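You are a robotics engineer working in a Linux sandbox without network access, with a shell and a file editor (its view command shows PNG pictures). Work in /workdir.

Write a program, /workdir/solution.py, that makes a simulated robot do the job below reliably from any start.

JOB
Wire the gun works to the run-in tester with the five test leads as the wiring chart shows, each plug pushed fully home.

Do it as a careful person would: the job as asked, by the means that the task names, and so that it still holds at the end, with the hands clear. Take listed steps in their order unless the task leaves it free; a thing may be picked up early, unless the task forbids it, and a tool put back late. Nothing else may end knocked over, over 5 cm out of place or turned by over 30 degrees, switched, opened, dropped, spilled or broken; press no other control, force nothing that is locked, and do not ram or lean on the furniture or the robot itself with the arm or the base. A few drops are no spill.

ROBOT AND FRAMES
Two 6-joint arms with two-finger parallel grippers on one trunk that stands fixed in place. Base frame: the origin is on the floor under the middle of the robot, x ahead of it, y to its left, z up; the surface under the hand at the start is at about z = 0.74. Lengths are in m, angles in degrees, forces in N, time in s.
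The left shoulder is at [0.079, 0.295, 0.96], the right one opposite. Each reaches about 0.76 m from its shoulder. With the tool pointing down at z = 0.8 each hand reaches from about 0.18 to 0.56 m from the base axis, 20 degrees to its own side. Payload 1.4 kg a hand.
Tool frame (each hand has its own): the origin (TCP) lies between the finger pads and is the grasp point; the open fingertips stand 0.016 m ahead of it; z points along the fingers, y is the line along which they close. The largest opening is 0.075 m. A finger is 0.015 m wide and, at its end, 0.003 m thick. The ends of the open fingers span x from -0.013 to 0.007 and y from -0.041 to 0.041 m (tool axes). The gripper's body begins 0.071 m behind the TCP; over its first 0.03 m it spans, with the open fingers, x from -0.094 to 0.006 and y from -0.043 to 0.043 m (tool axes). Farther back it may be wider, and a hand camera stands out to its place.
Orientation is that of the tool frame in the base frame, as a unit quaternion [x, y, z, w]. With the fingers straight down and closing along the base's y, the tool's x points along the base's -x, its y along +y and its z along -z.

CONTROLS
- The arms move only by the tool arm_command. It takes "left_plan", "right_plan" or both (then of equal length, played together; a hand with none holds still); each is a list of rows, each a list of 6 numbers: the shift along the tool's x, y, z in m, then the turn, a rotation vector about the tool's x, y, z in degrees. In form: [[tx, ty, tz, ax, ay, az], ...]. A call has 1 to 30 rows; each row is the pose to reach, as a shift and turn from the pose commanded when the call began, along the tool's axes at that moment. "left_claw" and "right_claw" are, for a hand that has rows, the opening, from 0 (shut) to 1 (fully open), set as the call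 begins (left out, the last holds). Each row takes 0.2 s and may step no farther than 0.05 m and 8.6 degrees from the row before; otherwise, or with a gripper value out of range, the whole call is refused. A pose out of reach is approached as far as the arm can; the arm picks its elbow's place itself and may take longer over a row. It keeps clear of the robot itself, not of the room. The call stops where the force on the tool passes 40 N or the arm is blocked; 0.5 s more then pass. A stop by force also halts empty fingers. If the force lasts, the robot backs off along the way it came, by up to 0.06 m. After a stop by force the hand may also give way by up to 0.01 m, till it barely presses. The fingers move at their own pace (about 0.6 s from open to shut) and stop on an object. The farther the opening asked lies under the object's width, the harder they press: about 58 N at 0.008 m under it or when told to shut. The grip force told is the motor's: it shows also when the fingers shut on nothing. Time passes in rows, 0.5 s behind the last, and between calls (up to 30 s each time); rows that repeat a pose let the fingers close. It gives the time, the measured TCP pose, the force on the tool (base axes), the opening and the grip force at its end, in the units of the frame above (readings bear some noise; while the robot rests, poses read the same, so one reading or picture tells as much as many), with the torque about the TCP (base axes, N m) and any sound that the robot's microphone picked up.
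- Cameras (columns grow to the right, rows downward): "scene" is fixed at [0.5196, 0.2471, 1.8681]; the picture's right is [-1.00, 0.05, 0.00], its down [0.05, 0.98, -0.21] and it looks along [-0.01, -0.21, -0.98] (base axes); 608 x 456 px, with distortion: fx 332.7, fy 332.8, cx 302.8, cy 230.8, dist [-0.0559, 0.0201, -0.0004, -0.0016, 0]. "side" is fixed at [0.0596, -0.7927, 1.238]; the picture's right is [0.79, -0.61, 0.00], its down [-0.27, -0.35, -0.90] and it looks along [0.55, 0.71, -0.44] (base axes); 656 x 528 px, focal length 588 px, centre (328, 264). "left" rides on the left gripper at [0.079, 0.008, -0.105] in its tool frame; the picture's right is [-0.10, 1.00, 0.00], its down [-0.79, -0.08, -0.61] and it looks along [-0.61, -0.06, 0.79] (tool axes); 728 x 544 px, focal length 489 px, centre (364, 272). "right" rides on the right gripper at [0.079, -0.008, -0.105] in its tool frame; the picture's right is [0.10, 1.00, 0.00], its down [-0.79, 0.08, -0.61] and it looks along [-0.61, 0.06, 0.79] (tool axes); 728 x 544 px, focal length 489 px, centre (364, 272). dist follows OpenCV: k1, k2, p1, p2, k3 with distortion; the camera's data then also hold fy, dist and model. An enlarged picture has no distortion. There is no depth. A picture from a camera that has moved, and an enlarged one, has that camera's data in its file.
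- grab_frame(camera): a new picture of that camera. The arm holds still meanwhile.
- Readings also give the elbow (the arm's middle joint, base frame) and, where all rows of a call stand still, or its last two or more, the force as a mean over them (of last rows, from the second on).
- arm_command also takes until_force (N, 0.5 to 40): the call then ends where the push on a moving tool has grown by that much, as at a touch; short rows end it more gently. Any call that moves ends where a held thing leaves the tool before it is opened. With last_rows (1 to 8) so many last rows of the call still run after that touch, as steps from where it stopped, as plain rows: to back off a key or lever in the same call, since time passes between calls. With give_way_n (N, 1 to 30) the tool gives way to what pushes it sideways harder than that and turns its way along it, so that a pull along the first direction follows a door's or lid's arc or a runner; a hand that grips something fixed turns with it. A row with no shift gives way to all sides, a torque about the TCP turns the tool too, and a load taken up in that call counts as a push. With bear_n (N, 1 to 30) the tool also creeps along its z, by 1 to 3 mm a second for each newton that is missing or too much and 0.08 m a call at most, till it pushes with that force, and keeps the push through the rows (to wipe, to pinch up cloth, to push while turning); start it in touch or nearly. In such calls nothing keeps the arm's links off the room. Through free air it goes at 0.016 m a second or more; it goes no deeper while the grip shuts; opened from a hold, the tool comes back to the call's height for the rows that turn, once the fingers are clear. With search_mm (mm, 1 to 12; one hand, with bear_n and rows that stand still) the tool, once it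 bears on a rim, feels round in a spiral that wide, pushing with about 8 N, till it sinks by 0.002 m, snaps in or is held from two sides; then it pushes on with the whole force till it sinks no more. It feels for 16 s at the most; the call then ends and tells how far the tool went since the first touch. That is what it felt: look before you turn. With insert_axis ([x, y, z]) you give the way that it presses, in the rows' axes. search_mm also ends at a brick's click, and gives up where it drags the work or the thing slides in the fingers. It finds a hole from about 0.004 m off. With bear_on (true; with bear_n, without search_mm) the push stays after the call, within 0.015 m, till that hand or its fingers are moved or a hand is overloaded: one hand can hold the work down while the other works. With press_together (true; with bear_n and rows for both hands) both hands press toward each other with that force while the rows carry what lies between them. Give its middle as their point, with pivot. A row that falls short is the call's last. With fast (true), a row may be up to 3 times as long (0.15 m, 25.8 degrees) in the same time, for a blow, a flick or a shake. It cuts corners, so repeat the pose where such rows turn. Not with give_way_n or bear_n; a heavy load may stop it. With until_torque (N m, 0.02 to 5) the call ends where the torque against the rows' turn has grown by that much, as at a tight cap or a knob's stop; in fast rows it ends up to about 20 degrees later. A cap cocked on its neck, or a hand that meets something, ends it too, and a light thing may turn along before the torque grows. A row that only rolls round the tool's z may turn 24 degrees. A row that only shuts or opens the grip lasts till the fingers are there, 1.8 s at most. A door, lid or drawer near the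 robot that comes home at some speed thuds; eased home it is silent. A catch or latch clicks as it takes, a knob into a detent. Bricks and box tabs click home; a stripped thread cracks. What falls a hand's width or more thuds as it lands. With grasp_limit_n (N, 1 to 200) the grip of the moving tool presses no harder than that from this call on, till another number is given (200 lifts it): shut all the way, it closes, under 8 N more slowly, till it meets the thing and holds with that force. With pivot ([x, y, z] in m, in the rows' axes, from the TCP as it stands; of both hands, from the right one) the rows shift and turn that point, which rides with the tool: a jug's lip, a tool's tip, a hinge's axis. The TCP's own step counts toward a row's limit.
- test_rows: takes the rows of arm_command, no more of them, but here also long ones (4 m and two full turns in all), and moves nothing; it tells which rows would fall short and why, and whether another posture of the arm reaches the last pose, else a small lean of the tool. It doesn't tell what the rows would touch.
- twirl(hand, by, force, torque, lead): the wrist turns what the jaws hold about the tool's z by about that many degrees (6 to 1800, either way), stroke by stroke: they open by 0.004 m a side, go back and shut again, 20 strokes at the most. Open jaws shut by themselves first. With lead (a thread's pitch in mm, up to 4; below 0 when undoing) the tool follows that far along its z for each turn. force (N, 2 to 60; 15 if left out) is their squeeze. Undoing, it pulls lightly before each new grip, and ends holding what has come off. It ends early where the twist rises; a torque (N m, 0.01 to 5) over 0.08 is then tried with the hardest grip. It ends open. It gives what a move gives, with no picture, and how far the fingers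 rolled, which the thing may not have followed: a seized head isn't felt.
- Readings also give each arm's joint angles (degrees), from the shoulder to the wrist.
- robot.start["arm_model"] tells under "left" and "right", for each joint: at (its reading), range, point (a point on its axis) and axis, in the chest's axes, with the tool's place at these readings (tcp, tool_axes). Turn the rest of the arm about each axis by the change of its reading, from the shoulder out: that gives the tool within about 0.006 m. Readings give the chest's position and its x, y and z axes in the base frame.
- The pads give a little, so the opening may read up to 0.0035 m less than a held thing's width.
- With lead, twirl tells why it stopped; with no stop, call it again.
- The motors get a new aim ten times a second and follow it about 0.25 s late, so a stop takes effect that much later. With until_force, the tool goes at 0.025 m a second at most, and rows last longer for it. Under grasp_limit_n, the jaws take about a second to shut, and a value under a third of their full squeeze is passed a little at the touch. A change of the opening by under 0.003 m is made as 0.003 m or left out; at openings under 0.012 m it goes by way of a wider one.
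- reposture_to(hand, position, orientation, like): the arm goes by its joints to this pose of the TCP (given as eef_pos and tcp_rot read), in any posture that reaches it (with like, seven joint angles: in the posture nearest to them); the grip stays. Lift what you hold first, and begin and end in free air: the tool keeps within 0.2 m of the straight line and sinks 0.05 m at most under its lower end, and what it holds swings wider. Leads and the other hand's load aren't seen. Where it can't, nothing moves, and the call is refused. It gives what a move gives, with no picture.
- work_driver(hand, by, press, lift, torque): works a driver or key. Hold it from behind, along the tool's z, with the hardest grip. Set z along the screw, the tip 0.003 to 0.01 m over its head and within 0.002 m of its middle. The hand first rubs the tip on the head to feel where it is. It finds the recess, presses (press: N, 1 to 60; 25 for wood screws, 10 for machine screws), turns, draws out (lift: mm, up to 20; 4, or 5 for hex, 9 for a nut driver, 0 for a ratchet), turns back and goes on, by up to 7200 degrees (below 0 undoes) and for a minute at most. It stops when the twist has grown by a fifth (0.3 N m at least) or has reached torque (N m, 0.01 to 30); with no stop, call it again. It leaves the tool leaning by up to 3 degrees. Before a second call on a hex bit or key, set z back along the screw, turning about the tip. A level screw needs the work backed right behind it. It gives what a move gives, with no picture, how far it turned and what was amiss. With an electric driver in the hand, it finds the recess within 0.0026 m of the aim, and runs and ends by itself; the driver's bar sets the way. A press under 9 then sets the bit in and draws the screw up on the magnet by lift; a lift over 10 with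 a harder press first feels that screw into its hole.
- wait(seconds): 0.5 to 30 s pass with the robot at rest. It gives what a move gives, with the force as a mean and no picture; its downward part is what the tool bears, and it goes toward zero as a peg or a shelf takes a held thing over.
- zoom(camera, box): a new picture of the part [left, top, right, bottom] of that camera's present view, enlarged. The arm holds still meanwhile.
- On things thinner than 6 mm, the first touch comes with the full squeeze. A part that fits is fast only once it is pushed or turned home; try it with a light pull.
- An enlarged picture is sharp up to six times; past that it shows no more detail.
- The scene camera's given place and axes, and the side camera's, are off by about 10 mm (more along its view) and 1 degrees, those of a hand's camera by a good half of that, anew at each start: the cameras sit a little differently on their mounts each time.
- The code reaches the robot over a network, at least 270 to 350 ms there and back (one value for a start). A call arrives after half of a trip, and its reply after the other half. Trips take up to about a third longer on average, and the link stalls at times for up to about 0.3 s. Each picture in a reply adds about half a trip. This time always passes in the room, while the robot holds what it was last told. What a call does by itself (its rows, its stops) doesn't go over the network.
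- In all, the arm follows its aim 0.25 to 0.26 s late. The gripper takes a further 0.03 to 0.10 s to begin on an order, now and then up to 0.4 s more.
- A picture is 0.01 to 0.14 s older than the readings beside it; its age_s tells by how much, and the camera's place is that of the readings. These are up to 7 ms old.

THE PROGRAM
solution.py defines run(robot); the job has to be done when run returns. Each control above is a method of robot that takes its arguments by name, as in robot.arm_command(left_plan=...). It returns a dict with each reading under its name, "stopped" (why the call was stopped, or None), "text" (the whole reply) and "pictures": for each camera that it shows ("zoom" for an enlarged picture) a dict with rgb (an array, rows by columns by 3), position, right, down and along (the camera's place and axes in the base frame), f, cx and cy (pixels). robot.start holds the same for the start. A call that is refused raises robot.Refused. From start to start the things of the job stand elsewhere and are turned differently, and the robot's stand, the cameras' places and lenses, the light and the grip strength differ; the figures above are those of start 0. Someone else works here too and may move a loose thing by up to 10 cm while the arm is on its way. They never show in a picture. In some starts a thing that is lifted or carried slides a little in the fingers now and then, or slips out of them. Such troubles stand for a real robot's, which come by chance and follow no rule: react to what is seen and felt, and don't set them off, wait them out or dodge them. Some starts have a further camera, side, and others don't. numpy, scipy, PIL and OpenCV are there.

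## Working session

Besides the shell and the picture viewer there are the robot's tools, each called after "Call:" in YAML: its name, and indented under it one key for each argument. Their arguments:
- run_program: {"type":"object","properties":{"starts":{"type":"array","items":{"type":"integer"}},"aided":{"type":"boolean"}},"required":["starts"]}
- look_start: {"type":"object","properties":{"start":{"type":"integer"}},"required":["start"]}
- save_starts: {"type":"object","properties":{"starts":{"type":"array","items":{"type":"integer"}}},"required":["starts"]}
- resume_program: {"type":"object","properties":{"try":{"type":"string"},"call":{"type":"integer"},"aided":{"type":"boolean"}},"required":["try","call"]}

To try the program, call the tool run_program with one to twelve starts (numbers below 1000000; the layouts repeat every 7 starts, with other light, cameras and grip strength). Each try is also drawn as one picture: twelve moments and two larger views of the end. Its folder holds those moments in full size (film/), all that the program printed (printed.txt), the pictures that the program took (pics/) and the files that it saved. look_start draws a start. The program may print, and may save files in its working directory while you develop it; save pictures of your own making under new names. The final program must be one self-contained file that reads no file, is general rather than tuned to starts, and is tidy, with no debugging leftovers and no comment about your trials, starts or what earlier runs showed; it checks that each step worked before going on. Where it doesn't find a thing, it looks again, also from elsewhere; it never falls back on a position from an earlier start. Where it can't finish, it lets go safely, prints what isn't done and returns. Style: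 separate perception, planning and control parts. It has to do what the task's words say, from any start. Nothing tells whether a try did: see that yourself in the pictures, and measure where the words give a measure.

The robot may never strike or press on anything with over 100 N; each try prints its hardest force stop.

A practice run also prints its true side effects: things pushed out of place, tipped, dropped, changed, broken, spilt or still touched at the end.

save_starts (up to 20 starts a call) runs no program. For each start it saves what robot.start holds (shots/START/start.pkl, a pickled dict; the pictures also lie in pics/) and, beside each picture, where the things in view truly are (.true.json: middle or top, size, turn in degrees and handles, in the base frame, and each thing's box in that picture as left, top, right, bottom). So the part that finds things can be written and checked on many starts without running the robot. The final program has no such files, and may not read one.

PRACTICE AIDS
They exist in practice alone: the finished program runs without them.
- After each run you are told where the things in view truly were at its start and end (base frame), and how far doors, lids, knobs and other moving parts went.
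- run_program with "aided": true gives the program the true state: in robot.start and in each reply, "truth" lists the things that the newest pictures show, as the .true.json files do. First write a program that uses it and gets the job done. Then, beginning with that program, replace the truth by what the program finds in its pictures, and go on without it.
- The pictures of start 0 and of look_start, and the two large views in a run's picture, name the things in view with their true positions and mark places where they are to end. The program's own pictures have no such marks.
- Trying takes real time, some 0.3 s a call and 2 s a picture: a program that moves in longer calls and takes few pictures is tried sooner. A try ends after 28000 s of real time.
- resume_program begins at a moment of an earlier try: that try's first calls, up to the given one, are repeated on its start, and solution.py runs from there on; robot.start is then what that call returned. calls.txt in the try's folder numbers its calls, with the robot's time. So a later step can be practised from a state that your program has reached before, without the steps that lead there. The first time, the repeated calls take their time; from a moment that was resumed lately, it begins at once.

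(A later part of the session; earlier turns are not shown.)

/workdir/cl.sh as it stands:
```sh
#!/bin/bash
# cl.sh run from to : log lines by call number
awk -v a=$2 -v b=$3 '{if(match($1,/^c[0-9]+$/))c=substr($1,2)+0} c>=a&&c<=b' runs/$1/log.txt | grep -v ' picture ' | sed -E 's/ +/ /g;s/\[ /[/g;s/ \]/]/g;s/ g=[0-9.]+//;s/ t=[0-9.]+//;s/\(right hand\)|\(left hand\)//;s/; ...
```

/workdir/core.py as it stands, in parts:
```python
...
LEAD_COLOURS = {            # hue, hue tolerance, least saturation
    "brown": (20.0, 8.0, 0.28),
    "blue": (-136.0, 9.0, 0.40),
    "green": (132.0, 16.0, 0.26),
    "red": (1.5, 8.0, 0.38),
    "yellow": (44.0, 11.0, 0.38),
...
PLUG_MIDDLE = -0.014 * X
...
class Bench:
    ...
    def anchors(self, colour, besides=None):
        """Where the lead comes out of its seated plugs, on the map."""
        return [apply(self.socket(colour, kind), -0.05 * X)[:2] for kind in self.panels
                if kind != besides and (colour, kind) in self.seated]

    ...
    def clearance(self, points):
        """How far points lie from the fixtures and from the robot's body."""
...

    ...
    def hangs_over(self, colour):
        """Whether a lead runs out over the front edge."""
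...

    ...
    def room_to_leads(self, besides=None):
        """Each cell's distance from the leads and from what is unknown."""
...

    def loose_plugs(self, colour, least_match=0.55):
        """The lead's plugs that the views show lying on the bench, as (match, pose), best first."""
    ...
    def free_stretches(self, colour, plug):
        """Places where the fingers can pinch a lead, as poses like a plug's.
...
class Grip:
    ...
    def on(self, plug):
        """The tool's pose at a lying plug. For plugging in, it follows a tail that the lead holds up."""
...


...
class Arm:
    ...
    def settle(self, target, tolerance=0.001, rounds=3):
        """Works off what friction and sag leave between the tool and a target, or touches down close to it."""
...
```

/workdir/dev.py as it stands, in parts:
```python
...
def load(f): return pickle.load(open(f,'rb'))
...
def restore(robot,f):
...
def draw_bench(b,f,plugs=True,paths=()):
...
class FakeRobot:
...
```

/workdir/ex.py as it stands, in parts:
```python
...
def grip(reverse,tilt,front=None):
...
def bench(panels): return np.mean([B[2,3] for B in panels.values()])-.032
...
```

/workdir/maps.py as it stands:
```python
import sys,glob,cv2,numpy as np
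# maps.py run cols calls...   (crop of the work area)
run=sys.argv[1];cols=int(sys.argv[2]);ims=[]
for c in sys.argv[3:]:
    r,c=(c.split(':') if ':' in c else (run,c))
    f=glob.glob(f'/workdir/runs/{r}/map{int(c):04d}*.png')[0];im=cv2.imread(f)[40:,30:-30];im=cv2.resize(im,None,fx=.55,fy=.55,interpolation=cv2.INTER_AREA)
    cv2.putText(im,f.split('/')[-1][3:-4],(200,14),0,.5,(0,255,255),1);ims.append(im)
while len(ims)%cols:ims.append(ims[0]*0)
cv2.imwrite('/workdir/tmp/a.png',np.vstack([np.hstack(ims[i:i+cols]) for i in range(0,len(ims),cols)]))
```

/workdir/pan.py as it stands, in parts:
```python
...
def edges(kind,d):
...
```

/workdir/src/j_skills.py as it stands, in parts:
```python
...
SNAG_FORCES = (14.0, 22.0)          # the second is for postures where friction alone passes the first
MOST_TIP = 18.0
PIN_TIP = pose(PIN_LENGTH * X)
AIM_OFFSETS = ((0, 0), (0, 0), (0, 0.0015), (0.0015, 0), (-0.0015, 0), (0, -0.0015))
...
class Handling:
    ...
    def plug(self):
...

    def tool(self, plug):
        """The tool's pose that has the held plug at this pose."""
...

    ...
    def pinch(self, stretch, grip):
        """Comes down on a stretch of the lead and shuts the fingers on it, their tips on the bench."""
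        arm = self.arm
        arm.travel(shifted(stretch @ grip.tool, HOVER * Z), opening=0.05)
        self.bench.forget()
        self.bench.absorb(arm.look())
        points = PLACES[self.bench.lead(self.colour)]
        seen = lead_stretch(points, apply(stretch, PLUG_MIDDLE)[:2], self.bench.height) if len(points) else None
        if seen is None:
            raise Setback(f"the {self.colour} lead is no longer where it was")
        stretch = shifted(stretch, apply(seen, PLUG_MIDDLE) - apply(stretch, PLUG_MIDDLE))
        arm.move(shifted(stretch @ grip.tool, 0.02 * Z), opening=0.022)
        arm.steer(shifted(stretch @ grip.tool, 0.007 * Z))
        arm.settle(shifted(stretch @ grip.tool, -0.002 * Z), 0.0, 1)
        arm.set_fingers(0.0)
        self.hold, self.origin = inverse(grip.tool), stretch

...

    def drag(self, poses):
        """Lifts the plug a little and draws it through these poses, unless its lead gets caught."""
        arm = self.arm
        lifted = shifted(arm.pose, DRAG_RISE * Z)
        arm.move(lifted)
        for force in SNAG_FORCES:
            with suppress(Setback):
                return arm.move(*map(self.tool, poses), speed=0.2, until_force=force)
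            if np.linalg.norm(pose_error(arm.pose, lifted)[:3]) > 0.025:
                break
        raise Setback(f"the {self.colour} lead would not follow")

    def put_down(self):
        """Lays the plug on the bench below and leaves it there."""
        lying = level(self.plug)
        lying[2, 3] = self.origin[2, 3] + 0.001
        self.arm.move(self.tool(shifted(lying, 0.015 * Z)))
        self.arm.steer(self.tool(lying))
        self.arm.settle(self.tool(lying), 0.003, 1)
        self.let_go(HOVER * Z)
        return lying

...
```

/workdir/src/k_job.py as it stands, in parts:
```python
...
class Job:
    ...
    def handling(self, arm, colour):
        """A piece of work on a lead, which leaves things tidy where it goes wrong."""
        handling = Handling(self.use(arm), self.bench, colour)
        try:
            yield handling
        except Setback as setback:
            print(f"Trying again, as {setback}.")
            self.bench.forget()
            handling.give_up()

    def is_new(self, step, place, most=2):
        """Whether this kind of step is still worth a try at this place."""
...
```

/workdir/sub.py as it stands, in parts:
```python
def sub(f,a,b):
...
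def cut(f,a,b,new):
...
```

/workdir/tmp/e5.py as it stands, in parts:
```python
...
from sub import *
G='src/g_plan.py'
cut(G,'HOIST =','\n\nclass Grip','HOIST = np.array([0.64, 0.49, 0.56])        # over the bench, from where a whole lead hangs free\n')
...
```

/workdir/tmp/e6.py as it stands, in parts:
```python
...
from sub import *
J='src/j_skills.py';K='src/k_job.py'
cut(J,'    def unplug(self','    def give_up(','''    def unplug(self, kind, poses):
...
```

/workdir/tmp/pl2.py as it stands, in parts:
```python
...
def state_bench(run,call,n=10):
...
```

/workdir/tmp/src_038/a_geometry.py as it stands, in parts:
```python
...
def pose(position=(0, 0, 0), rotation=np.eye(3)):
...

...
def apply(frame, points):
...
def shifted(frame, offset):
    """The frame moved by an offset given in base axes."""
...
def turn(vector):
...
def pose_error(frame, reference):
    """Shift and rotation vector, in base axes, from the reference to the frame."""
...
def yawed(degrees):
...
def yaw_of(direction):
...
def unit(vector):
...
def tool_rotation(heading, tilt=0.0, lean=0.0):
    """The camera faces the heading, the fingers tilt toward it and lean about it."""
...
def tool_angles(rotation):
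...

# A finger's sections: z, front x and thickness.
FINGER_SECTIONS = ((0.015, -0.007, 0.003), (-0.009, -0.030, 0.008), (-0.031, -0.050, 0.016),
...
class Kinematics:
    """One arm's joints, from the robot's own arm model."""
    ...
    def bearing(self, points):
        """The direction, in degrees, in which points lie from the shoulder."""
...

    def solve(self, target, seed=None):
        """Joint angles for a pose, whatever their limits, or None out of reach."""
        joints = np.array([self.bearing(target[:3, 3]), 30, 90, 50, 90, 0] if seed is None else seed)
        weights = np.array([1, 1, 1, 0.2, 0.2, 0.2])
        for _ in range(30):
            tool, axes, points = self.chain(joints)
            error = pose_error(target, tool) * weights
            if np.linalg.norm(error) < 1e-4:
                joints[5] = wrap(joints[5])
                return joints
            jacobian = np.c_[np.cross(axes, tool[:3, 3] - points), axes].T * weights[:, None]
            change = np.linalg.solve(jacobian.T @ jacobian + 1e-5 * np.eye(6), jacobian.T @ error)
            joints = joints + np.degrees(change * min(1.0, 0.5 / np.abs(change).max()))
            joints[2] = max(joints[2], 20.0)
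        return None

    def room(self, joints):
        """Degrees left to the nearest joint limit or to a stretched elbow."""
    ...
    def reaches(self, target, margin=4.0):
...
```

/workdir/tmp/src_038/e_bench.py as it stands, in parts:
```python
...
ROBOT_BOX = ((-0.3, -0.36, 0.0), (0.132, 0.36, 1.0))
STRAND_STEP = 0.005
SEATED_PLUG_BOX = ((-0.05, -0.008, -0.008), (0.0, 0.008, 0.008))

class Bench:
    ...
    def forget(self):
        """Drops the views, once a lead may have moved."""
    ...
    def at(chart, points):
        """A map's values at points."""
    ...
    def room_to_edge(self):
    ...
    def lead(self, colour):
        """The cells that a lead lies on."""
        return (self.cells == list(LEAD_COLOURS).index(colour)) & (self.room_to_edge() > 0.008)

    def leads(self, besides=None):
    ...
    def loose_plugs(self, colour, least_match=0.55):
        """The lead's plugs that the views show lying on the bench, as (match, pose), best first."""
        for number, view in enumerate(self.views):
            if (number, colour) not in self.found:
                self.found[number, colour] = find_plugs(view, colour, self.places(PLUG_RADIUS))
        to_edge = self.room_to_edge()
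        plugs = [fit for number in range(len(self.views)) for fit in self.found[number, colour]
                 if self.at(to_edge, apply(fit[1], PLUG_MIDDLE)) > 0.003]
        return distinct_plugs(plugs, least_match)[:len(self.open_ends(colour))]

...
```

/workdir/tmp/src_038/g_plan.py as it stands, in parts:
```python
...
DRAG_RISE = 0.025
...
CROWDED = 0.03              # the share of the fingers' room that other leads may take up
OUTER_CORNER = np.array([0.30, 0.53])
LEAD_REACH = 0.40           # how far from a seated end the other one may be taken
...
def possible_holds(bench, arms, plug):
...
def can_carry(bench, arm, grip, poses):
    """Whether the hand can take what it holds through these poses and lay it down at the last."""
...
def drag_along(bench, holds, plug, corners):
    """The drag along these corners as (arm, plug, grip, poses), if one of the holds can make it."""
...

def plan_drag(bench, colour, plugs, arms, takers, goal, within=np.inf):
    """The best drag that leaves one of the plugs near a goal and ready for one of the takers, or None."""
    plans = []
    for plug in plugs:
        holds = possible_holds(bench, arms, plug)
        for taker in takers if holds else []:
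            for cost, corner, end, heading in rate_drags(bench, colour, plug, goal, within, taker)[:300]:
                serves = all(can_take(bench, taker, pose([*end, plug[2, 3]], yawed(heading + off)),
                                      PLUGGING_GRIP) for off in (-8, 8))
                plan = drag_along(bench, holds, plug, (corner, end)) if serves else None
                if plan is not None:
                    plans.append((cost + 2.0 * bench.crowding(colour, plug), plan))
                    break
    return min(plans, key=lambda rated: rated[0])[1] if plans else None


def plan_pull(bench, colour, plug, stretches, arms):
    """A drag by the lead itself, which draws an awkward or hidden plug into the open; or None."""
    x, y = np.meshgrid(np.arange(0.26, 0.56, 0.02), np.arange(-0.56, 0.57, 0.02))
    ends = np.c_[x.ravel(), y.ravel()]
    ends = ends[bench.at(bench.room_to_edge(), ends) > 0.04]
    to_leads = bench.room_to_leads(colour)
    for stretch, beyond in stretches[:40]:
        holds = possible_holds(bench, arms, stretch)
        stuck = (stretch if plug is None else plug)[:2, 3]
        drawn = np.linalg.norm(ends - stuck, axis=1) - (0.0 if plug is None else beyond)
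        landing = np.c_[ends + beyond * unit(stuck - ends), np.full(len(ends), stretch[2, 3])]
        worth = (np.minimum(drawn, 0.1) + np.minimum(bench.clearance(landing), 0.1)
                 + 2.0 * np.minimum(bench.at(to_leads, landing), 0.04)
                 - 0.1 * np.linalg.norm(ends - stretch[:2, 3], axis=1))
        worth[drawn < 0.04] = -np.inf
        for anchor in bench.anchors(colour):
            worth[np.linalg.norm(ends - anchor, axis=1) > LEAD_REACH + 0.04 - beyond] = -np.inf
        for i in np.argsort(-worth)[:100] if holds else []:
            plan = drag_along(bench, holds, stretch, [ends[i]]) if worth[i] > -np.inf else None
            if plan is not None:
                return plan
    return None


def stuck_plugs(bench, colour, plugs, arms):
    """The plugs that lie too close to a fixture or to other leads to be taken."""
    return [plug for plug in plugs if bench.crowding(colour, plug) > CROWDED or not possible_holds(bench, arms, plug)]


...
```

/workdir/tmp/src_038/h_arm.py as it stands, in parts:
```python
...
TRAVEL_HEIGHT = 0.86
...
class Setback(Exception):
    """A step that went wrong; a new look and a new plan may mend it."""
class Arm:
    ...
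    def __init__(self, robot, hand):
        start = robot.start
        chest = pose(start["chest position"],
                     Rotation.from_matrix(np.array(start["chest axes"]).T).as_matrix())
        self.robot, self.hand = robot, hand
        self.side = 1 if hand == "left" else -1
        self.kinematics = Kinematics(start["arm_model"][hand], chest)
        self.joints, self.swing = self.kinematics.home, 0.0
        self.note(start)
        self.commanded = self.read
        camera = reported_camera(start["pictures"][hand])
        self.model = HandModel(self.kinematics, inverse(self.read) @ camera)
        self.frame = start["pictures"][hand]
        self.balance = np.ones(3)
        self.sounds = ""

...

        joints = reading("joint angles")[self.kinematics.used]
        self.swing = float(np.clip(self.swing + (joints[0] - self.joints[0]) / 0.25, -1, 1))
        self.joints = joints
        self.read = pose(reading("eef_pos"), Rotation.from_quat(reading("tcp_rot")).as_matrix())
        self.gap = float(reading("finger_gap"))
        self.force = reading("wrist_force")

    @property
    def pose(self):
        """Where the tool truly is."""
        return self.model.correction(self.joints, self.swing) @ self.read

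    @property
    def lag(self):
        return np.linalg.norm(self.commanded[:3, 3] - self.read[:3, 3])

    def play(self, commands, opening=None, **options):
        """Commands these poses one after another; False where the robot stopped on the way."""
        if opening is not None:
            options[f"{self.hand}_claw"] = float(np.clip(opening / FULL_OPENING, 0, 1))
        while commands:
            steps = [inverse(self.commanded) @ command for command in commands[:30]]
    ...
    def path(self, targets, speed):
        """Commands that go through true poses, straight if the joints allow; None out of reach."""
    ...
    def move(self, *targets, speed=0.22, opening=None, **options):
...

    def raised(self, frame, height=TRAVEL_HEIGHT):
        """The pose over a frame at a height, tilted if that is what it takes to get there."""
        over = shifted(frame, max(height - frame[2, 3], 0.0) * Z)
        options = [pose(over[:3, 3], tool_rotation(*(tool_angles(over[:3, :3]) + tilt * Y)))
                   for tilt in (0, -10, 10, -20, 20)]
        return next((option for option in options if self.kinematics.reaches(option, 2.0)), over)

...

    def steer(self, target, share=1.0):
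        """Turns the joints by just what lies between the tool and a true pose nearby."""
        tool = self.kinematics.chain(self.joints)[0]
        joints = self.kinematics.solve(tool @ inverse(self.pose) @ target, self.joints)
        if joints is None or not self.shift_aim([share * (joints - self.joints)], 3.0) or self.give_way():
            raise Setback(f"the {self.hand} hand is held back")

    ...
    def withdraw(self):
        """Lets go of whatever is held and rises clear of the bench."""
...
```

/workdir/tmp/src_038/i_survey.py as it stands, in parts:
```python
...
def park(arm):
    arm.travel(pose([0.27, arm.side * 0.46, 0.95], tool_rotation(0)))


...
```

```bash
cd /workdir; W=190 ./cl.sh 038_start116 284 296; W=190 ./cl.sh 038_start113 80 100;  W=190 ./cl.sh 038_start113 149 158; W=190 ./cl.sh 038_start120 704 712
```

```text
STATE s284 at call 284
STEP drag brown right [.228 -.383] -123 True 3 -> [0.29 -0.02] [-139, -160, 173, 147, 119, 117] t 516.9
 c285 r n=14 [.237 -.371 .811] [56.6 2.8 -0.4] e=[0.9 -0.5 3. -0.5 -0.2 -0.2] F=[0.7 0.5 1.5] gap=.049 
 c287 r n=3 [.238 -.369 .781] [56.4 2.7 -0.2] e=[0.4 0.6 2.4 -0.4 -0.1 0.1] F=[0.9 -1.6 2.1] gap=.028 
 > zoom 0.93 [0. 0.4 0.1 -2.5 3.1 0.]
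 c289 r n=3 [.237 -.369 .758] [56.3 2.9 0.1] e=[-1.5 0.4 -0.2 -0.4 0.1 -0.1] F=[-2.4 2.6 0.3] gap=.028 
 c290 r n=3 [.237 -.369 .756] [56.3 2.9 0.3] e=[-2.9 0.7 2.1 -0.3 0.4 -0.] F=[-1.5 0.9 5.2] gap=.028 
 c291 r n=3 [.237 -.369 0.756] [56.3 2.7 0.5] e=[-3.9 0.9 3.7 -0.3 0.9 -0.] F=[-1.8 2.5 8.] gap=.027 
 c292 r n=3 [.237 -.369 0.756] [56.3 2.8 0.4] e=[-4.9 0.9 5.2 -0.2 1.3 -0.] F=[-1.6 2.8 9.8] gap=.027 
 c293 r n=2 [.236 -.369 .756] [56.2 2.6 0.6] e=[-5.3 0.8 5.7 -0.3 1.5 -0.1] F=[-1.3 1.8 1.4] gap=.013 || stopped in row 1 : the force on the tool passed its limit at 40 N (the readings are f
 > grasp [-0.9 1.5 -2.7 -1.9 3.4 0.2]
 c294 r n=3 [.236 -.369 .779] [56.3 2.7 0.4] e=[-0.6 -0.6 -1.9 -0.1 -0.1 -0.] F=[-0.1 0.1 -1.3] gap=0.014 
 c295 r n=27 [.298 -.033 0.781] [-62.7 2.8 0.3] e=[1.9 -0.9 -0.5 0.3 -0.3 0.1] F=[-0.9 -0.8 0.5] gap=0.014 {'until_force': 14.0}
 c296 r n=3 [.298 -0.034 .773] [-62.7 3. -0.] e=[0.5 -0.7 0.5 -0.1 -0. -0.] F=[-1.4 -1.9 0.1] gap=0.014 
STATE s80 at call 80
STEP drag blue left [.411 .237] -178 True 22 -> [0.27 0.52] [167, 157, 151, 147, 119, 124] t 135.8
 c81 r n=11 [.268 -.458 .948] [-0.2 -0.4 -0.1] e=[-1.9 0.9 -1. -0.1 0.4 -0.3] F=[0.5 0.6 -0.2] gap=.075 
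 c82 l n=12 [0.425 .237 0.811] [1.9 22. -0.2] e=[1.4 -1.3 1.7 -0.3 0. -0.1] F=[0.3 0. 1.7] gap=.050 
 c84 l n=3 [.423 .238 .781] [1.8 22.2 -0.] e=[0.5 -1.1 2.1 -0.1 -0.2 0.] F=[-0.2 -0.3 0.4] gap=.027 
 > zoom 0.93 [-0.4 -0.4 -0.5 0.2 1.1 0.3]
 c86 l n=3 [.422 .239 .760] [1.8 21.8 0.2] e=[-0.5 -0.6 1.5 0.1 -0. -0.1] F=[-1. 0.3 0.9] gap=.027 
 c87 l n=3 [.422 0.24 .754] [2. 21.7 0.] e=[-0.8 -0. 1.8 0.1 0.3 -0.1] F=[-0.5 -0.5 0.8] gap=.027 
 c88 l n=2 [.422 .239 .754] [2. 21.7 0.] e=[-0.7 -0.2 1.9 0.1 0.3 -0.1] F=[-1.1 0.4 0.6] gap=.013 
 > grasp [-0.2 -0. -0.5 0.2 1.4 0.]
 c89 l n=3 [.421 .239 0.776] [1.9 21.3 0.] e=[-1.8 -0.4 -3.4 -0.1 0.4 -0.2] F=[1. -0.9 0.2] gap=.013 
 c90 l n=22 [.285 .345 .779] [-29.9 21.6 0.] e=[9.6 -168.6 -0.5 -1.5 -0.1 25.8] F=[2. -0.2 -1.3] gap=0.013 {'until_force': 14.0} || None || REACH: row 11 (row 11: the arm would meet the robo
PRINT Trying again, as the blue lead would not follow.
 c91 l n=3 [.285 .346 .772] [-29.8 22.1 0.] e=[-0.6 0.8 1.8 -0.1 -0.1 0.1] F=[-0.5 -0.3 1.2] gap=0.013 
 c92 l n=3 [.285 .345 .756] [-29.9 22.1 0.] e=[-0.6 1.4 2.7 -0.1 -0.1 0.1] F=[-0.2 0.6 0.5] gap=0.013 
 c93 l n=2 [.287 0.348 .756] [-29.8 22. 0.7] e=[0.8 3.6 3. 0.5 -0.4 0.3] F=[-0.1 1.4 2.2] gap=.028 
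 c94 l n=4 [.283 .346 .766] [-29.7 21.8 0.3] e=[-4.2 -1.6 -45. -0.4 0.4 0.1] F=[0.2 0.2 -1.6] gap=.028 || None || REACH: row 2 (row 2: the arm would meet the robot's body; short by 0.03 m an
 c95 l n=2 [.283 .346 .766] [-29.7 21.8 0.3] e=[0. 0. 0. 0. 0. 0.] F=[1.3 0. -0.8] gap=.028 
 c96 l n=3 [.282 .346 .770] [-29.7 21.8 0.3] e=[-0.6 -0.1 -36.3 -0.1 0. 0.] F=[-1.2 0.4 -0.6] gap=.028 || None || REACH: row 1 (row 1: the arm would meet the robot's body; short by 0.016 m a
PRINT Beginning anew, as the left hand was stopped on its way.
 c97 l n=2 [.282 .346 .770] [-29.7 21.8 0.3] e=[0.1 0. 0. 0. 0. 0.] F=[0. 0.8 -1.1] gap=.028 
 c98 l n=5 [.283 .345 .860] [-29.6 21.7 0.1] e=[0.7 -1.2 0.5 -0.2 0.2 0.] F=[1. 0.2 -0.9] gap=.028 
 c99 l n=10 [.262 .419 .940] [-0.5 -9.4 -0.2] e=[2.6 -0.3 0.7 -0.2 -0.7 -0.4] F=[-1.7 -0.1 -0.1] gap=.075 
STATE s149 at call 149
STEP drag blue left [.391 .114] -115 False 3 -> [0.39 -0.04] [-113, -106, -101, -72] t 264.2
 c150 l n=22 [.401 .128 .815] [-115.4 3. 0.9] e=[2.9 -0.5 6.9 -0.4 -0.8 -0.1] F=[-0.1 0.4 1.2] gap=.049 
 c152 l n=3 [.397 .129 0.778] [-115.4 2.7 -0.1] e=[0.4 1.3 -0.6 0.2 0. -0.1] F=[-0.8 0.1 1.4] gap=.027 
 > zoom 0.88 [0.7 -0.3 -0.3 -0.7 -3.2 -0.]
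 c154 l n=3 [.397 .129 .766] [-115.3 2.7 -0.1] e=[0.3 2.1 5.4 0.5 0. -0.2] F=[-1. 1.6 5.3] gap=.027 
 c155 l n=3 [.397 .129 .765] [-115. 2.5 -0.1] e=[1. 3.4 17.3 1. -0.1 0.] F=[-2.6 0.8 12.] gap=.027 
 c156 l n=3 [.397 .129 .764] [-114.8 2.3 0.] e=[1.8 4.4 25.8 1.6 -0.4 0.4] F=[-4. 2.1 17.1] gap=.027 
 c157 l n=3 [.397 0.13 .766] [-114.8 1.9 -0.1] e=[-0.2 0.7 2.1 0.4 -0. 0.] F=[-0.5 0.7 2.5] gap=.027 
PRINT Trying again, as the left hand is held back.
 c158 l n=2 [.397 0.13 .766] [-114.8 1.9 -0.1] e=[-0.2 0.7 2. 0.4 -0. 0.] F=[-1.4 0.6 2.8] gap=.027 
STATE s704 at call 704
STEP drag green left [.378 0.45] 173 True 3 -> [0.53 0.32] [-161, -137, -119, -90, -64] t 1209.2
 c705 r n=11 [.267 -.460 .946] [-0.3 -0.2 -0.] e=[-2.7 -0.6 -3.5 -0. 0.2 -0.4] F=[-1.4 1.6 -1.2] gap=0.075 
 c706 l n=9 [.396 .452 .811] [-6.8 3.1 0.5] e=[4.1 3. 3.4 0.4 -0.2 0.1] F=[-0.2 0.6 1.6] gap=.049 
 c708 l n=3 [0.395 .450 .781] [-6.4 3.5 0.4] e=[3.1 1.7 4.2 0.2 -0.5 -0.2] F=[4.6 1.9 -1.1] gap=.027 
 > zoom 0.93 [0.2 -0.3 0.8 0.4 0.3 -2.1]
 c710 l n=3 [.392 0.45 .766] [-7.8 2.6 0.1] e=[3.1 4.3 10.2 0.4 -0.1 0.6] F=[-1.4 -0.2 4.] gap=.027 
 c711 l n=3 [.392 .449 .765] [-8.5 2.3 1.] e=[3.5 6.5 21.9 1.5 0.4 0.6] F=[1.9 0.5 12.1] gap=.027 
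 c712 l n=3 [.392 .451 .767] [-8.6 2.1 1.1] e=[0.1 1.7 2. 0.1 0.1 0.] F=[-1.4 -1. 0.3] gap=.027 
PRINT Trying again, as the left hand is held back.
```

```bash
cd /workdir; export OMP_NUM_THREADS=1; python3 maps.py 038_start113 2 80 119 149 200 038_start120:704 038_start120:780 038_start120:822 038_start120:883
```

```text
(no output)
```

View /workdir/tmp/a.png

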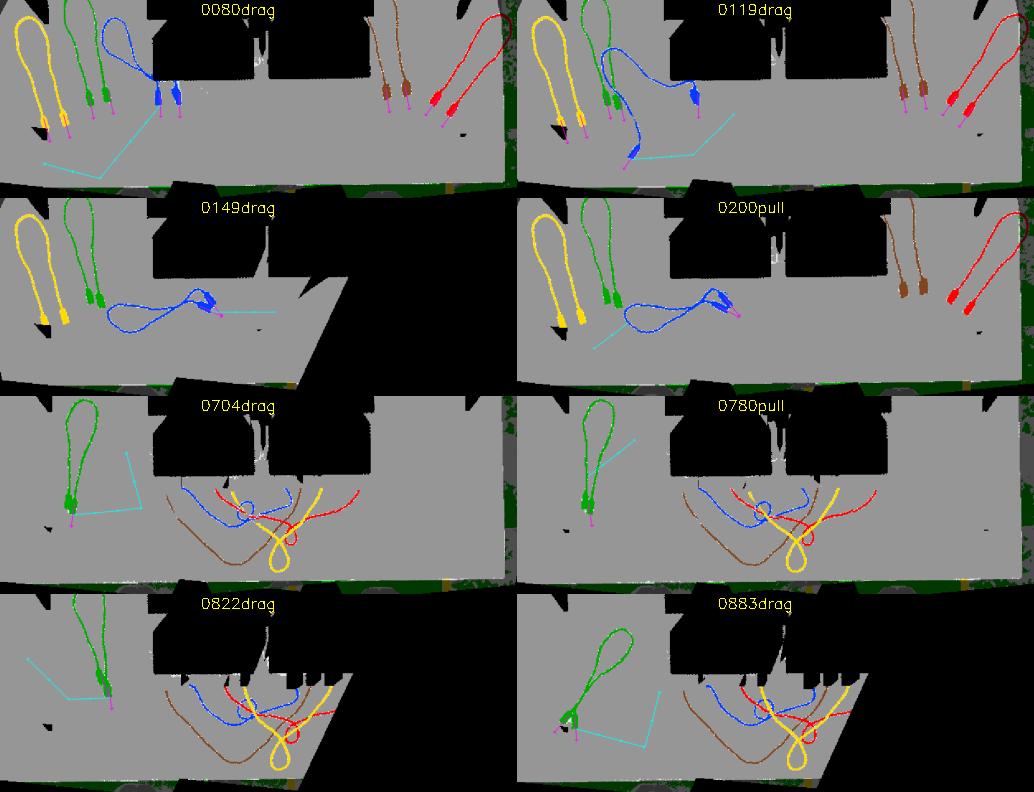

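```bash
cd /workdir; sed -n 130,162p src/c_plugs.py; grep -n "class View" -A62 src/b_panels.py; grep -n "picture" runs/038_start120/log.txt | awk '{c=substr($2,2)+0} c>=680&&c<=712' | tr '\n' ' '
```

```text
    """The plugs of one lead that lie on a level grid of places in this view, as (match, pose)."""
    evidence = plug_evidence(view, colour)
    top_view = np.nan_to_num(sample(np.maximum(evidence, 0), view.project(places)))
    top_view *= np.linalg.norm(places - view.camera[:3, 3], axis=-1) < 0.55
    blobs = cv2.GaussianBlur(top_view, (0, 0), 2.5) - cv2.GaussianBlur(top_view, (0, 0), 9)
    peaks = np.argwhere((blobs == ndimage.maximum_filter(blobs, 11)) & (blobs > 0.28))
    plugs = []
    for (row, column), pitch in product(sorted(peaks, key=lambda peak: -blobs[tuple(peak)])[:5], pitches):
        def lying(yaw, slide):
            return pitched(pose(places[row, column], yawed(yaw)) @ pose(slide * X - PLUG_MIDDLE), pitch)

        def match(plug):
            return plug_match(view, evidence, plug)

        axis = max(range(0, 360, 12), key=lambda yaw: match(lying(yaw, 0.0)))
        for yaw in (axis, axis + 180):
            rough = max((lying(yaw, slide) for slide in np.arange(-0.009 - 0.0005 * pitch, 0.01, 0.003)), key=match)
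            plug, _ = fit_plug([view], colour, rough, (0.005, 0.005, 0.0001, 0.002, 0.002, 0.2))
            plugs.append((match(plug), plug))
    return plugs


def distinct_plugs(plugs, least_match):
    """The best match at each place, best first."""
    distinct = []
    for match, plug in sorted(plugs, key=lambda fit: -fit[0]):
        middle = apply(plug, PLUG_MIDDLE)
        if match > least_match and all(np.linalg.norm(middle - apply(other, PLUG_MIDDLE)) > 0.014
                                       for _, other in distinct):
            distinct.append((match, plug))
    return distinct


7:class View:
8-    """A colour-balanced picture with the pose of its camera."""
9-
10-    def __init__(self, picture, camera, balance):
11-        self.rgb = picture["rgb"].astype(np.float32) * np.float32(balance)
12-        self.focal = picture["f"]
13-        self.centre = np.array([picture["cx"], picture["cy"]])
14-        self.camera = camera
15-        self.hidden = np.zeros(self.rgb.shape[:2], np.uint8)
16-
17-    @cached_property
18-    def hsv(self):
19-        return cv2.cvtColor(cv2.GaussianBlur(self.rgb, (0, 0), 0.8) / 255, cv2.COLOR_RGB2HSV)
20-
21-    @cached_property
22-    def tones(self):
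23-        """The picture smoothed, on a scale that gives dark and bright edges a like weight."""
24-        return cv2.GaussianBlur(np.sqrt(self.rgb), (0, 0), max(0.7, self.focal / 1300))
25-
26-    def hide(self, points, frame):
27-        """Marks the part of the picture that a convex body covers."""
28-        ahead = apply(inverse(self.camera) @ frame, points)[:, 2] > 0.015
29-        if ahead.sum() > 2:
30-            paint_hull(self.hidden, self.project(points[ahead], frame))
31-
32-    def scale(self, point):
33-        """Pixels per metre at a point."""
34-        return self.focal / np.linalg.norm(point - self.camera[:3, 3])
35-
36-    def project(self, points, frame=np.eye(4)):
37-        """Pixels of points that are given in a frame."""
38-        local = apply(inverse(self.camera) @ frame, points)
39-        return self.centre + self.focal * local[..., :2] / np.maximum(local[..., 2:], 1e-3)
40-
41-    def ray(self, pixels):
42-        flat = (np.asarray(pixels, float) - self.centre) / self.focal
43-        return np.concatenate([flat, np.ones_like(flat[..., :1])], -1) @ self.camera[:3, :3].T
44-
45-    def on_level(self, pixels, height):
46-        """Where the pixels' rays come down to a height; far away where they do not."""
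47-        rays = self.ray(pixels)
48-        return self.camera[:3, 3] + rays * (height - self.camera[2, 3]) / np.minimum(rays[..., 2:], -1e-3)
49-
50-
51-def sample(image, pixels):
52-    """Interpolated values at a grid of pixels, NaN outside the picture."""
53-    where = np.clip(pixels - 0.5, -10, 10000).astype(np.float32)
54-    return cv2.remap(image, where[..., 0], where[..., 1], cv2.INTER_LINEAR,
55-                     borderMode=cv2.BORDER_CONSTANT, borderValue=(np.nan,) * 3)
56-
57-
58-def paint_hull(image, pixels):
59-    corners = np.rint((np.clip(pixels, -30000, 30000) - 0.5) * 16).astype(np.int32)
60-    cv2.fillConvexPoly(image, cv2.convexHull(corners), 1, shift=4)
61-
62-
63-def colour_balance(rgb):
64-    """Channel gains that make the bench top grey."""
65-    pixels = rgb[::4, ::4].reshape(-1, 3).astype(float)
66-    pixels = pixels[(pixels.min(1) > 60) & (pixels.max(1) < 235)]
67-    pixels = pixels[np.ptp(pixels, axis=1) < 0.25 * pixels.max(1)]
68-    return 1.0 / np.median(pixels / pixels.mean(1, keepdims=True), axis=0)
69-
896:  c682 picture 261 898:  c683 picture 262 901:  c685 picture 263 903:  c687 picture 264 905:  c689 picture 265 907:  c691 picture 266 909:  c693 picture 267 912:  c696 picture 268 914:  c698 picture 269 916:  c700 picture 270 918:  c702 picture 271 920:  c704 picture 272 925:  c707 picture 273 927:  c709 picture 274 
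```

```bash
cd /workdir; export OMP_NUM_THREADS=1; cat > tmp/e1.py <<'E'
import sys;sys.path.insert(0,'/workdir')
from sub import *
sub('src/e_bench.py','''        """The cells that a lead lies on."""
        return (self.cells == list(LEAD_COLOURS).index(colour)) & (self.room_to_edge() > 0.008)
''','''        """The cells that a lead lies on, without the strips of floor that show along the edges."""
        to_edge = self.room_to_edge()
        coloured = (self.cells == list(LEAD_COLOURS).index(colour)) & (to_edge > 0.008)
        _, parts = cv2.connectedComponents(cv2.dilate(np.uint8(coloured), np.ones((5, 5))))
        return coloured & np.isin(parts, parts[coloured & (to_edge > EDGE_STRIP)])
''')
sub('src/e_bench.py','''        to_edge = self.room_to_edge()
        plugs = [fit for number in range(len(self.views)) for fit in self.found[number, colour]
                 if self.at(to_edge, apply(fit[1], PLUG_MIDDLE)) > 0.003]
''','''        on_bench = (self.room_to_edge() > EDGE_STRIP) | self.lead(colour)
        plugs = [fit for number in range(len(self.views)) for fit in self.found[number, colour]
                 if self.at(on_bench, apply(fit[1], PLUG_MIDDLE))]
''')
sub('src/e_bench.py','STRAND_STEP = 0.005\n','EDGE_STRIP = 0.024          # how far in from an edge the floor may seem to reach\nSTRAND_STEP = 0.005\n')
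sub('src/a_geometry.py','''    def solve(self, target, seed=None):
''','''    def swung_up(self, frame, height):
        """The pose that lifting the whole arm about its shoulder to a height makes of a frame."""
        shoulder = np.r_[self.points[0, :2], self.points[1, 2]]
        reach = frame[:3, 3] - shoulder
        angle = np.arcsin((height - shoulder[2]) / np.linalg.norm(reach)) - np.arcsin(unit(reach)[2])
        return pose(shoulder, turn(max(angle, 0.0) * unit(np.cross(reach, Z)))) @ pose(reach, frame[:3, :3])

    def solve(self, target, seed=None):
''')
cut('src/h_arm.py','    def raised(self','    def steer(','''    def raised(self, frame):
        """The pose over a frame at the travel height, tilted if that is what it takes to get there."""
        over = shifted(frame, max(TRAVEL_HEIGHT - frame[2, 3], 0.0) * Z)
        options = [pose(over[:3, 3], tool_rotation(*(tool_angles(over[:3, :3]) + tilt * Y)))
                   for tilt in (0, -10, 10, -20, 20)]
        return next((option for option in options if self.kinematics.reaches(option, 2.0)),
                    self.kinematics.swung_up(frame, TRAVEL_HEIGHT))

    def travel(self, target, opening=None):
        """Goes up, over and down to a pose, by way of an easy posture if need be."""
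        start = [self.raised(self.pose)] if self.pose[2, 3] < TRAVEL_HEIGHT - 0.005 else []
        end = [self.raised(target), target] if target[2, 3] < TRAVEL_HEIGHT - 0.005 else [target]
        middle = ((start or [self.pose])[0][:3, 3] + end[0][:3, 3]) / 2
        easy = pose(middle, tool_rotation(self.kinematics.bearing(middle)))
        routes = [start + detour + end for detour in ([], [easy], [self.parked])]
        self.move(*next((route for route in routes if self.path(route, 0.22)), routes[0]), opening=opening)

''')
sub('src/h_arm.py','''        self.kinematics = Kinematics(start["arm_model"][hand], chest)
''','''        self.kinematics = Kinematics(start["arm_model"][hand], chest)
''')
sub('src/h_arm.py','''    @property
    def lag(self):''','''    @property
    def parked(self):
        """The pose in which the arm is out of the other one's way."""
        return pose([0.27, self.side * 0.46, 0.95], tool_rotation(0))

    @property
    def lag(self):''')
sub('src/i_survey.py','arm.travel(pose([0.27, arm.side * 0.46, 0.95], tool_rotation(0)))','arm.travel(arm.parked)')
sub('src/k_job.py','''                bench.forget()
                self.active.withdraw()
''','''                bench.forget()
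                with suppress(Setback):
                    self.active.withdraw()
''')
E
python3 tmp/e1.py; ./build.sh; cat > tmp/t3.py <<'E'
import sys;sys.path.insert(0,'/workdir/tmp')
from pl2 import *
rec,arms,m=restore(FakeRobot(),'runs/038_start121/s533.state');arm=arms['right'];K=arm.kinematics
rng=np.random.default_rng(int(sys.argv[1]));n=0;bad=[];use=[0,0,0]
def mv(*t,**k):
    global used
    c=arm.path(t,.22)
    if c is None: raise Setback('x')
    used=len(t);low=min(f[2,3] for f in c[6:]) if len(c)>7 else 1
arm.move=mv
t0=time.time()
while time.time()-t0<200:
    P=pose([rng.uniform(.22,.7),rng.uniform(-.62,.3),rng.uniform(.755,.85)],tool_rotation(rng.uniform(-150,150),rng.choice([-8,3,12,22,33]),rng.normal(0,5)))
    j=K.solve(P)
    if j is None or not -2<K.room(j)<(8 if n%2 else 99): continue
    n+=1;arm.joints=j;arm.read=arm.commanded=P
    for name,T in (('park',arm.parked),('scan',pose([.26,-.42,.94],tool_rotation(0,-10))),('plug',pose([.38,-.15,.79],tool_rotation(0,33)))):
        try: arm.travel(T)
        except Setback: bad.append((name,P[:3,3].round(2),tool_angles(P[:3,:3]).round(0),j.round(0)))
print(n,len(bad));[print(b) for b in bad[:14]]
E
python3 tmp/t3.py 0
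```

```text
1888 0
```

```bash
cd /workdir; export OMP_NUM_THREADS=1; cat > tmp/e2.py <<'E'
import sys;sys.path.insert(0,'/workdir')
from sub import *
cut('src/j_skills.py','    def drag(self, poses):','    def put_down(','''    def drag(self, poses):
        """Lifts the plug a little and draws it through these poses, unless its lead gets caught.

        The joints' friction also stops the hand at times, but then it gets on at the next go.
        """
        arm = self.arm
        arm.move(shifted(arm.pose, DRAG_RISE * Z))
        tools, stalls = [self.tool(held) for held in poses], 0
        for _ in range(MOST_TUGS):
            start = arm.pose
            with suppress(Setback):
                return arm.move(*tools, speed=0.2, until_force=SNAG_FORCES[stalls])
            stalls = stalls + 1 if np.linalg.norm(pose_error(arm.pose, start)[:3]) < 0.025 else 0
            if stalls == len(SNAG_FORCES):
                break
            tools = tools[leg_of([start, *tools], arm.pose):]
        raise Setback(f"the {self.colour} lead would not follow")

''')
sub('src/j_skills.py','MOST_TIP = 18.0\n','MOST_TUGS = 5\nMOST_TIP = 18.0\n')
sub('src/j_skills.py','''        arm.settle(shifted(stretch @ grip.tool, -0.002 * Z), 0.0, 1)
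''','''        arm.settle(shifted(stretch @ grip.tool, -0.002 * Z), 0.003, 2)
''')
sub('src/a_geometry.py','''# A finger's sections''','''def leg_of(frames, frame):
    """The number of the leg, of a path through these frames, that a frame lies nearest to."""
    corners = np.array([corner[:3, 3] for corner in frames])
    to_corners = np.linalg.norm(corners - frame[:3, 3], axis=1)
    return int(np.argmin(to_corners[:-1] + to_corners[1:] - np.linalg.norm(np.diff(corners, axis=0), axis=1)))


# A finger's sections''')
cut('src/g_plan.py','def plan_pull(','def stuck_plugs(','''def rate_pulls(bench, colour, plug, stretch, beyond):
    """Places to draw a stretch of lead to, so that the plug at its end comes into the open; best first."""
    x, y = np.meshgrid(np.arange(0.26, 0.56, 0.02), np.arange(-0.56, 0.57, 0.02))
    ends, start, to_edge = np.c_[x.ravel(), y.ravel()], stretch[:2, 3], bench.room_to_edge()
    stuck = start if plug is None else plug[:2, 3]
    drawn = np.linalg.norm(ends - stuck, axis=1) - (0.0 if plug is None else beyond)
    good = (drawn > 0.04) & (bench.at(to_edge, ends) > 0.04)
    for anchor in bench.anchors(colour):
        good &= np.linalg.norm(ends - anchor, axis=1) < LEAD_REACH + 0.04 - beyond
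    for _, loose in bench.loose_plugs(colour):      # the lead is stiff enough to shove a plug off the bench
        toward = unit(loose[:2, 3] - start)
        shoved = loose[:2, 3] + np.maximum((ends - start) @ toward, 0.0)[:, None] * toward
        good &= bench.at(to_edge, shoved) >= min(bench.at(to_edge, loose[:2, 3]), 0.04)
    landing = np.c_[ends + beyond * unit(stuck - ends), np.full(len(ends), stretch[2, 3])]
    worth = (np.minimum(drawn, 0.1) + np.minimum(bench.clearance(landing), 0.1)
             + 2.0 * np.minimum(bench.at(bench.room_to_leads(colour), landing), 0.04)
             - 0.1 * np.linalg.norm(ends - start, axis=1))
    return ends[good][np.argsort(-worth[good])]


def plan_pull(bench, colour, plug, stretches, arms):
    """A drag by the lead itself, which draws an awkward or hidden plug into the open; or None."""
    for (straight, beyond), skew in product(stretches[:40], PINCH_SKEWS):
        stretch = straight @ pose(PLUG_MIDDLE, yawed(skew)) @ pose(-PLUG_MIDDLE)
        holds = possible_holds(bench, arms, stretch)
        for end in rate_pulls(bench, colour, plug, stretch, beyond)[:60] if holds else []:
            if plan := drag_along(bench, holds, stretch, [end]):
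                return plan
    return None


''')
sub('src/g_plan.py','OUTER_CORNER =','PINCH_SKEWS = (0, -22, 22)  # how far from square to a lead the fingers may shut on it\nOUTER_CORNER =')
E
python3 tmp/e2.py; ./build.sh; cat > tmp/t1.py <<'E'
import sys;sys.path.insert(0,'/workdir/tmp')
from pl2 import *
ims=[]
for run,call,c in (('038_start118',553,'brown'),('038_start118',589,'brown'),('038_start121',533,'red'),('038_start121',371,'green'),('038_start114',879,'green'),('038_start114',1185,'green'),('038_start114',1073,'green'),('038_start114',526,'red')):
    arms,b=state_bench(run,call);t=time.time()
    m=load(f'runs/{run}/s{call}.state')[3];b.top,b.floor=m['top'],m['floor']
    plugs=[p for _,p in b.loose_plugs(c)]
    print(run,call,[(p[:2,3].round(3),round(yaw_of(p[:,0]))) for p in plugs],'hangs',b.hangs_over(c))
    st=stuck_plugs(b,c,plugs,arms) or plugs or [None]
    plan=plan_pull(b,c,st[0],b.free_stretches(c,st[0]),arms);print('   ',round(time.time()-t,1),plan and (plan[1][:2,3],plan[0].hand,plan[2].tilt,plan[2].reverse,plan[3][-1][:2,3]))
    draw_bench(b,'tmp/a.png',True,[[plan[1][:3,3]]+[P[:3,3] for P in plan[3]]] if plan else [])
    ims.append(cv2.resize(cv2.imread('tmp/a.png')[40:,30:-30],None,fx=.55,fy=.55,interpolation=cv2.INTER_AREA))
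cv2.imwrite('tmp/a.png',np.vstack([np.hstack(ims[i:i+2]) for i in range(0,8,2)]))
E
python3 tmp/t1.py
```

```text
038_start118 553 [(array([ 0.463, -0.356]), 168), (array([ 0.473, -0.31 ]), 168)] hangs False
    7.2 None
038_start118 589 [(array([ 0.471, -0.306]), 162), (array([ 0.368, -0.526]), -162)] hangs False
    10.8 None
038_start121 533 [(array([ 0.53 , -0.577]), -109), (array([ 0.369, -0.144]), 116)] hangs False
    1.5 (array([ 0.545 , -0.5209]), 'right', 22, True, array([ 0.52, -0.42]))
038_start121 371 [(array([0.507, 0.366]), 171)] hangs False
    1.1 (array([0.6056, 0.347 ]), 'left', 33, True, array([0.32, 0.22]))
038_start114 879 [] hangs False
    1.0 (array([0.439 , 0.3035]), 'left', 3, True, array([0.3 , 0.08]))
038_start114 1185 [] hangs False
    0.9 (array([0.3273, 0.221 ]), 'left', 3, True, array([0.3 , 0.34]))
038_start114 1073 [(array([0.428, 0.179]), 169)] hangs False
    5.1 None
038_start114 526 [(array([ 0.198, -0.296]), -142)] hangs True
    1.0 (array([ 0.2269, -0.2782]), 'right', -8, True, array([ 0.34, -0.24]))
```

View /workdir/tmp/a.png

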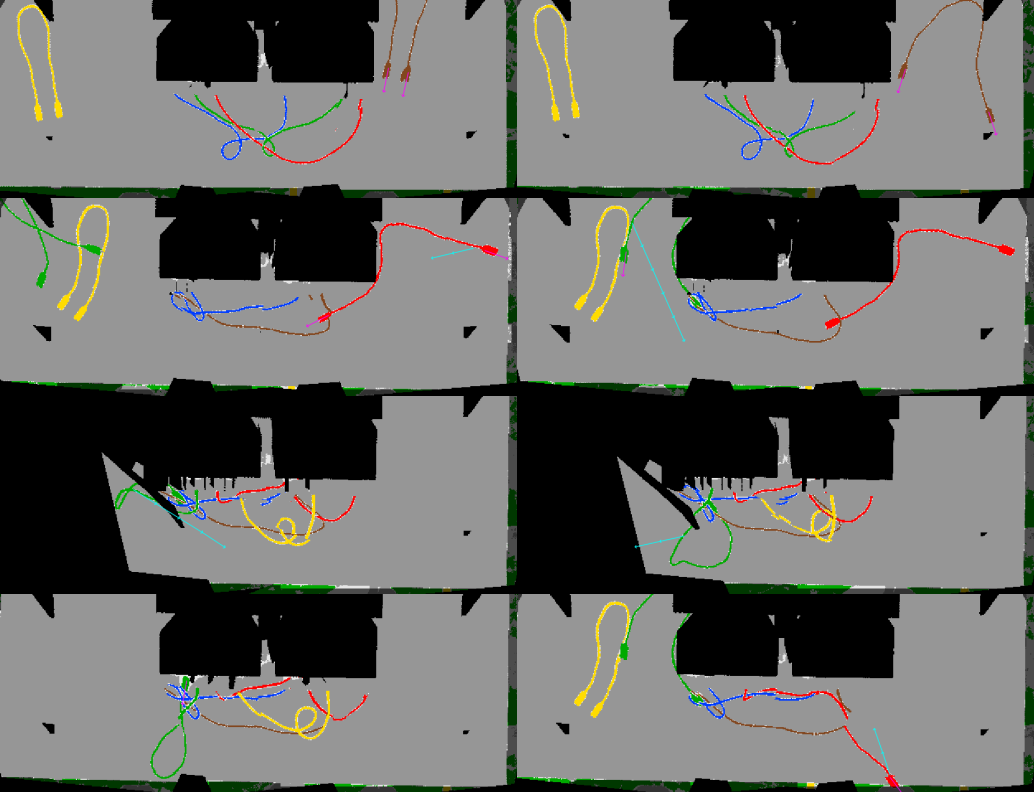

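```bash
cd /workdir; export OMP_NUM_THREADS=1; cat > tmp/t4.py <<'E'
import sys;sys.path.insert(0,'/workdir/tmp')
from pl2 import *
for run,call,c in (('038_start118',553,'brown'),('038_start118',589,'brown'),('038_start114',1073,'green')):
    arms,b=state_bench(run,call);t=time.time()
    m=load(f'runs/{run}/s{call}.state')[3];b.top,b.floor=m['top'],m['floor']
    plugs=[p for _,p in b.loose_plugs(c)];st=stuck_plugs(b,c,plugs,arms) or plugs
    print(run,call,b.anchors(c))
    for s,l in b.free_stretches(c,st[0])[:24:2]:
        out=[]
        for skew in PINCH_SKEWS:
            S=s@pose(PLUG_MIDDLE,yawed(skew))@pose(-PLUG_MIDDLE);h=possible_holds(b,arms,S);e=rate_pulls(b,c,st[0],S,l)
            out.append((len(h),len(e),sum(drag_along(b,h,S,[x]) is not None for x in e[::4]) if h else 0))
        print('  ',apply(s,PLUG_MIDDLE)[:2].round(2),round(yaw_of(s[:,0])),round(l,2),out)
E
python3 tmp/t4.py
```

```text
038_start118 553 []
   [ 0.52 -0.32] 169 0.06 [(0, 620, 0), (0, 729, 0), (0, 506, 0)]
   [ 0.55 -0.32] 172 0.08 [(0, 453, 0), (0, 517, 0), (0, 393, 0)]
   [ 0.59 -0.33] 169 0.12 [(0, 329, 0), (0, 370, 0), (0, 283, 0)]
   [ 0.62 -0.33] 169 0.15 [(0, 228, 0), (0, 262, 0), (0, 193, 0)]
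   [ 0.65 -0.34] -177 0.18 [(0, 140, 0), (0, 165, 0), (0, 111, 0)]
   [ 0.68 -0.34] 167 0.22 [(0, 99, 0), (0, 120, 0), (0, 75, 0)]
   [ 0.71 -0.35] 154 0.24 [(0, 34, 0), (0, 42, 0), (0, 24, 0)]
   [ 0.73 -0.4 ] -136 0.26 [(0, 0, 0), (0, 0, 0), (0, 0, 0)]
   [ 0.72 -0.41] -163 0.26 [(0, 0, 0), (0, 0, 0), (0, 0, 0)]
   [ 0.7  -0.41] -179 0.28 [(0, 0, 0), (0, 0, 0), (0, 0, 0)]
   [ 0.66 -0.41] 164 0.32 [(1, 0, 0), (0, 0, 0), (1, 0, 0)]
   [ 0.63 -0.4 ] 156 0.35 [(1, 0, 0), (0, 0, 0), (1, 0, 0)]
038_start118 589 []
   [ 0.52 -0.32] 160 0.06 [(0, 364, 0), (0, 463, 0), (0, 267, 0)]
   [ 0.55 -0.33] 156 0.09 [(0, 238, 0), (0, 289, 0), (0, 188, 0)]
   [ 0.58 -0.35] 141 0.12 [(0, 139, 0), (0, 162, 0), (2, 119, 0)]
   [ 0.6  -0.37] 136 0.15 [(0, 58, 0), (0, 62, 0), (2, 52, 0)]
   [ 0.63 -0.39] 140 0.18 [(0, 20, 0), (0, 20, 0), (1, 17, 0)]
   [ 0.65 -0.42] 118 0.22 [(0, 4, 0), (0, 3, 0), (1, 3, 0)]
   [ 0.66 -0.43] 111 0.24 [(0, 0, 0), (0, 0, 0), (0, 0, 0)]
   [ 0.66 -0.46] 93 0.26 [(0, 0, 0), (0, 0, 0), (0, 0, 0)]
   [ 0.6 -0.5] 172 0.29 [(1, 0, 0), (1, 0, 0), (1, 0, 0)]
   [ 0.57 -0.5 ] 169 0.32 [(2, 18, 0), (2, 11, 0), (2, 22, 0)]
038_start114 1073 [array([0.4227, 0.1172])]
   [0.23 0.25] -140 0.24 [(1, 0, 0), (1, 0, 0), (2, 0, 0)]
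   [0.23 0.21] 120 0.26 [(4, 0, 0), (4, 0, 0), (3, 0, 0)]
   [0.24 0.2 ] 137 0.27 [(4, 0, 0), (4, 0, 0), (1, 0, 0)]
   [0.25 0.19] 148 0.28 [(4, 0, 0), (4, 0, 0), (2, 0, 0)]
   [0.26 0.18] 163 0.3 [(2, 0, 0), (4, 0, 0), (3, 0, 0)]
   [0.28 0.18] 173 0.31 [(3, 0, 0), (2, 0, 0), (2, 0, 0)]
   [0.3  0.18] -176 0.33 [(3, 0, 0), (2, 0, 0), (4, 0, 0)]
   [0.31 0.18] -176 0.35 [(4, 0, 0), (2, 0, 0), (4, 0, 0)]
   [0.33 0.18] -170 0.36 [(3, 0, 0), (2, 0, 0), (4, 0, 0)]
```

```bash
cd /workdir; export OMP_NUM_THREADS=1; cat > tmp/e3.py <<'E'
import sys;sys.path.insert(0,'/workdir')
from sub import *
sub('src/g_plan.py','''            if plan := drag_along(bench, holds, stretch, [end]):
''','''            if plan := drag_along(bench, holds, stretch, [end]) or slide_along(bench, holds, stretch, end):
''')
sub('src/g_plan.py','''def plan_drag(''','''def slide_along(bench, holds, stretch, end):
    """The same for a straight drag on which the hand does not turn."""
    way = np.r_[end - stretch[:2, 3], 0.0]
    poses = [shifted(stretch, share * way + DRAG_RISE * Z) for share in (0.25, 0.5, 0.75, 1.0)]
    return next(((arm, stretch, grip, poses) for arm, grip in holds if can_carry(bench, arm, grip, poses)), None)


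def plan_drag(''')
E
python3 tmp/e3.py; ./build.sh; sed -i "s/,('038_start121',533,'red').*):$/):/; /^cv2.imwrite/d" tmp/t1.py; python3 tmp/t1.py; for s in 6 13 104; do ls -d runs/*_start$s | tail -1; done; ./st.sh $(ls -d runs/*_start104 | tail -1 | cut -d/ -f2) | grep brown
```

```text
038_start118 553 [(array([ 0.463, -0.356]), 168), (array([ 0.473, -0.31 ]), 168)] hangs False
    7.2 None
038_start118 589 [(array([ 0.471, -0.306]), 162), (array([ 0.368, -0.526]), -162)] hangs False
    12.0 (array([ 0.5317, -0.4961]), 'right', 33, True, array([0.3 , 0.18]))
runs/029_start6
runs/032_start104
596 drag brown R [.46 -.35] 169 r3 -> [.39 -.54]
632 pull brown R [.54 -.33] 153 r12 -> [.52 -0.5]
666 drag brown R [.37 -.53] -179 r3 -> [.53 -.34]
692 drag brown R [.43 -.52] -145 r3 -> [.31 -.12]
707 IN brown R [.30 -.12] 102 gun P8 e11.3 P15! g0.7
754 pull brown R [.34 -.23] 143 r3 -> [.26 -.34]
777 IN brown R [.39 -.29] -61 tester P8 e13.3 P15! g1.2ls: cannot access 'runs/*_start13': No such file or directory
```

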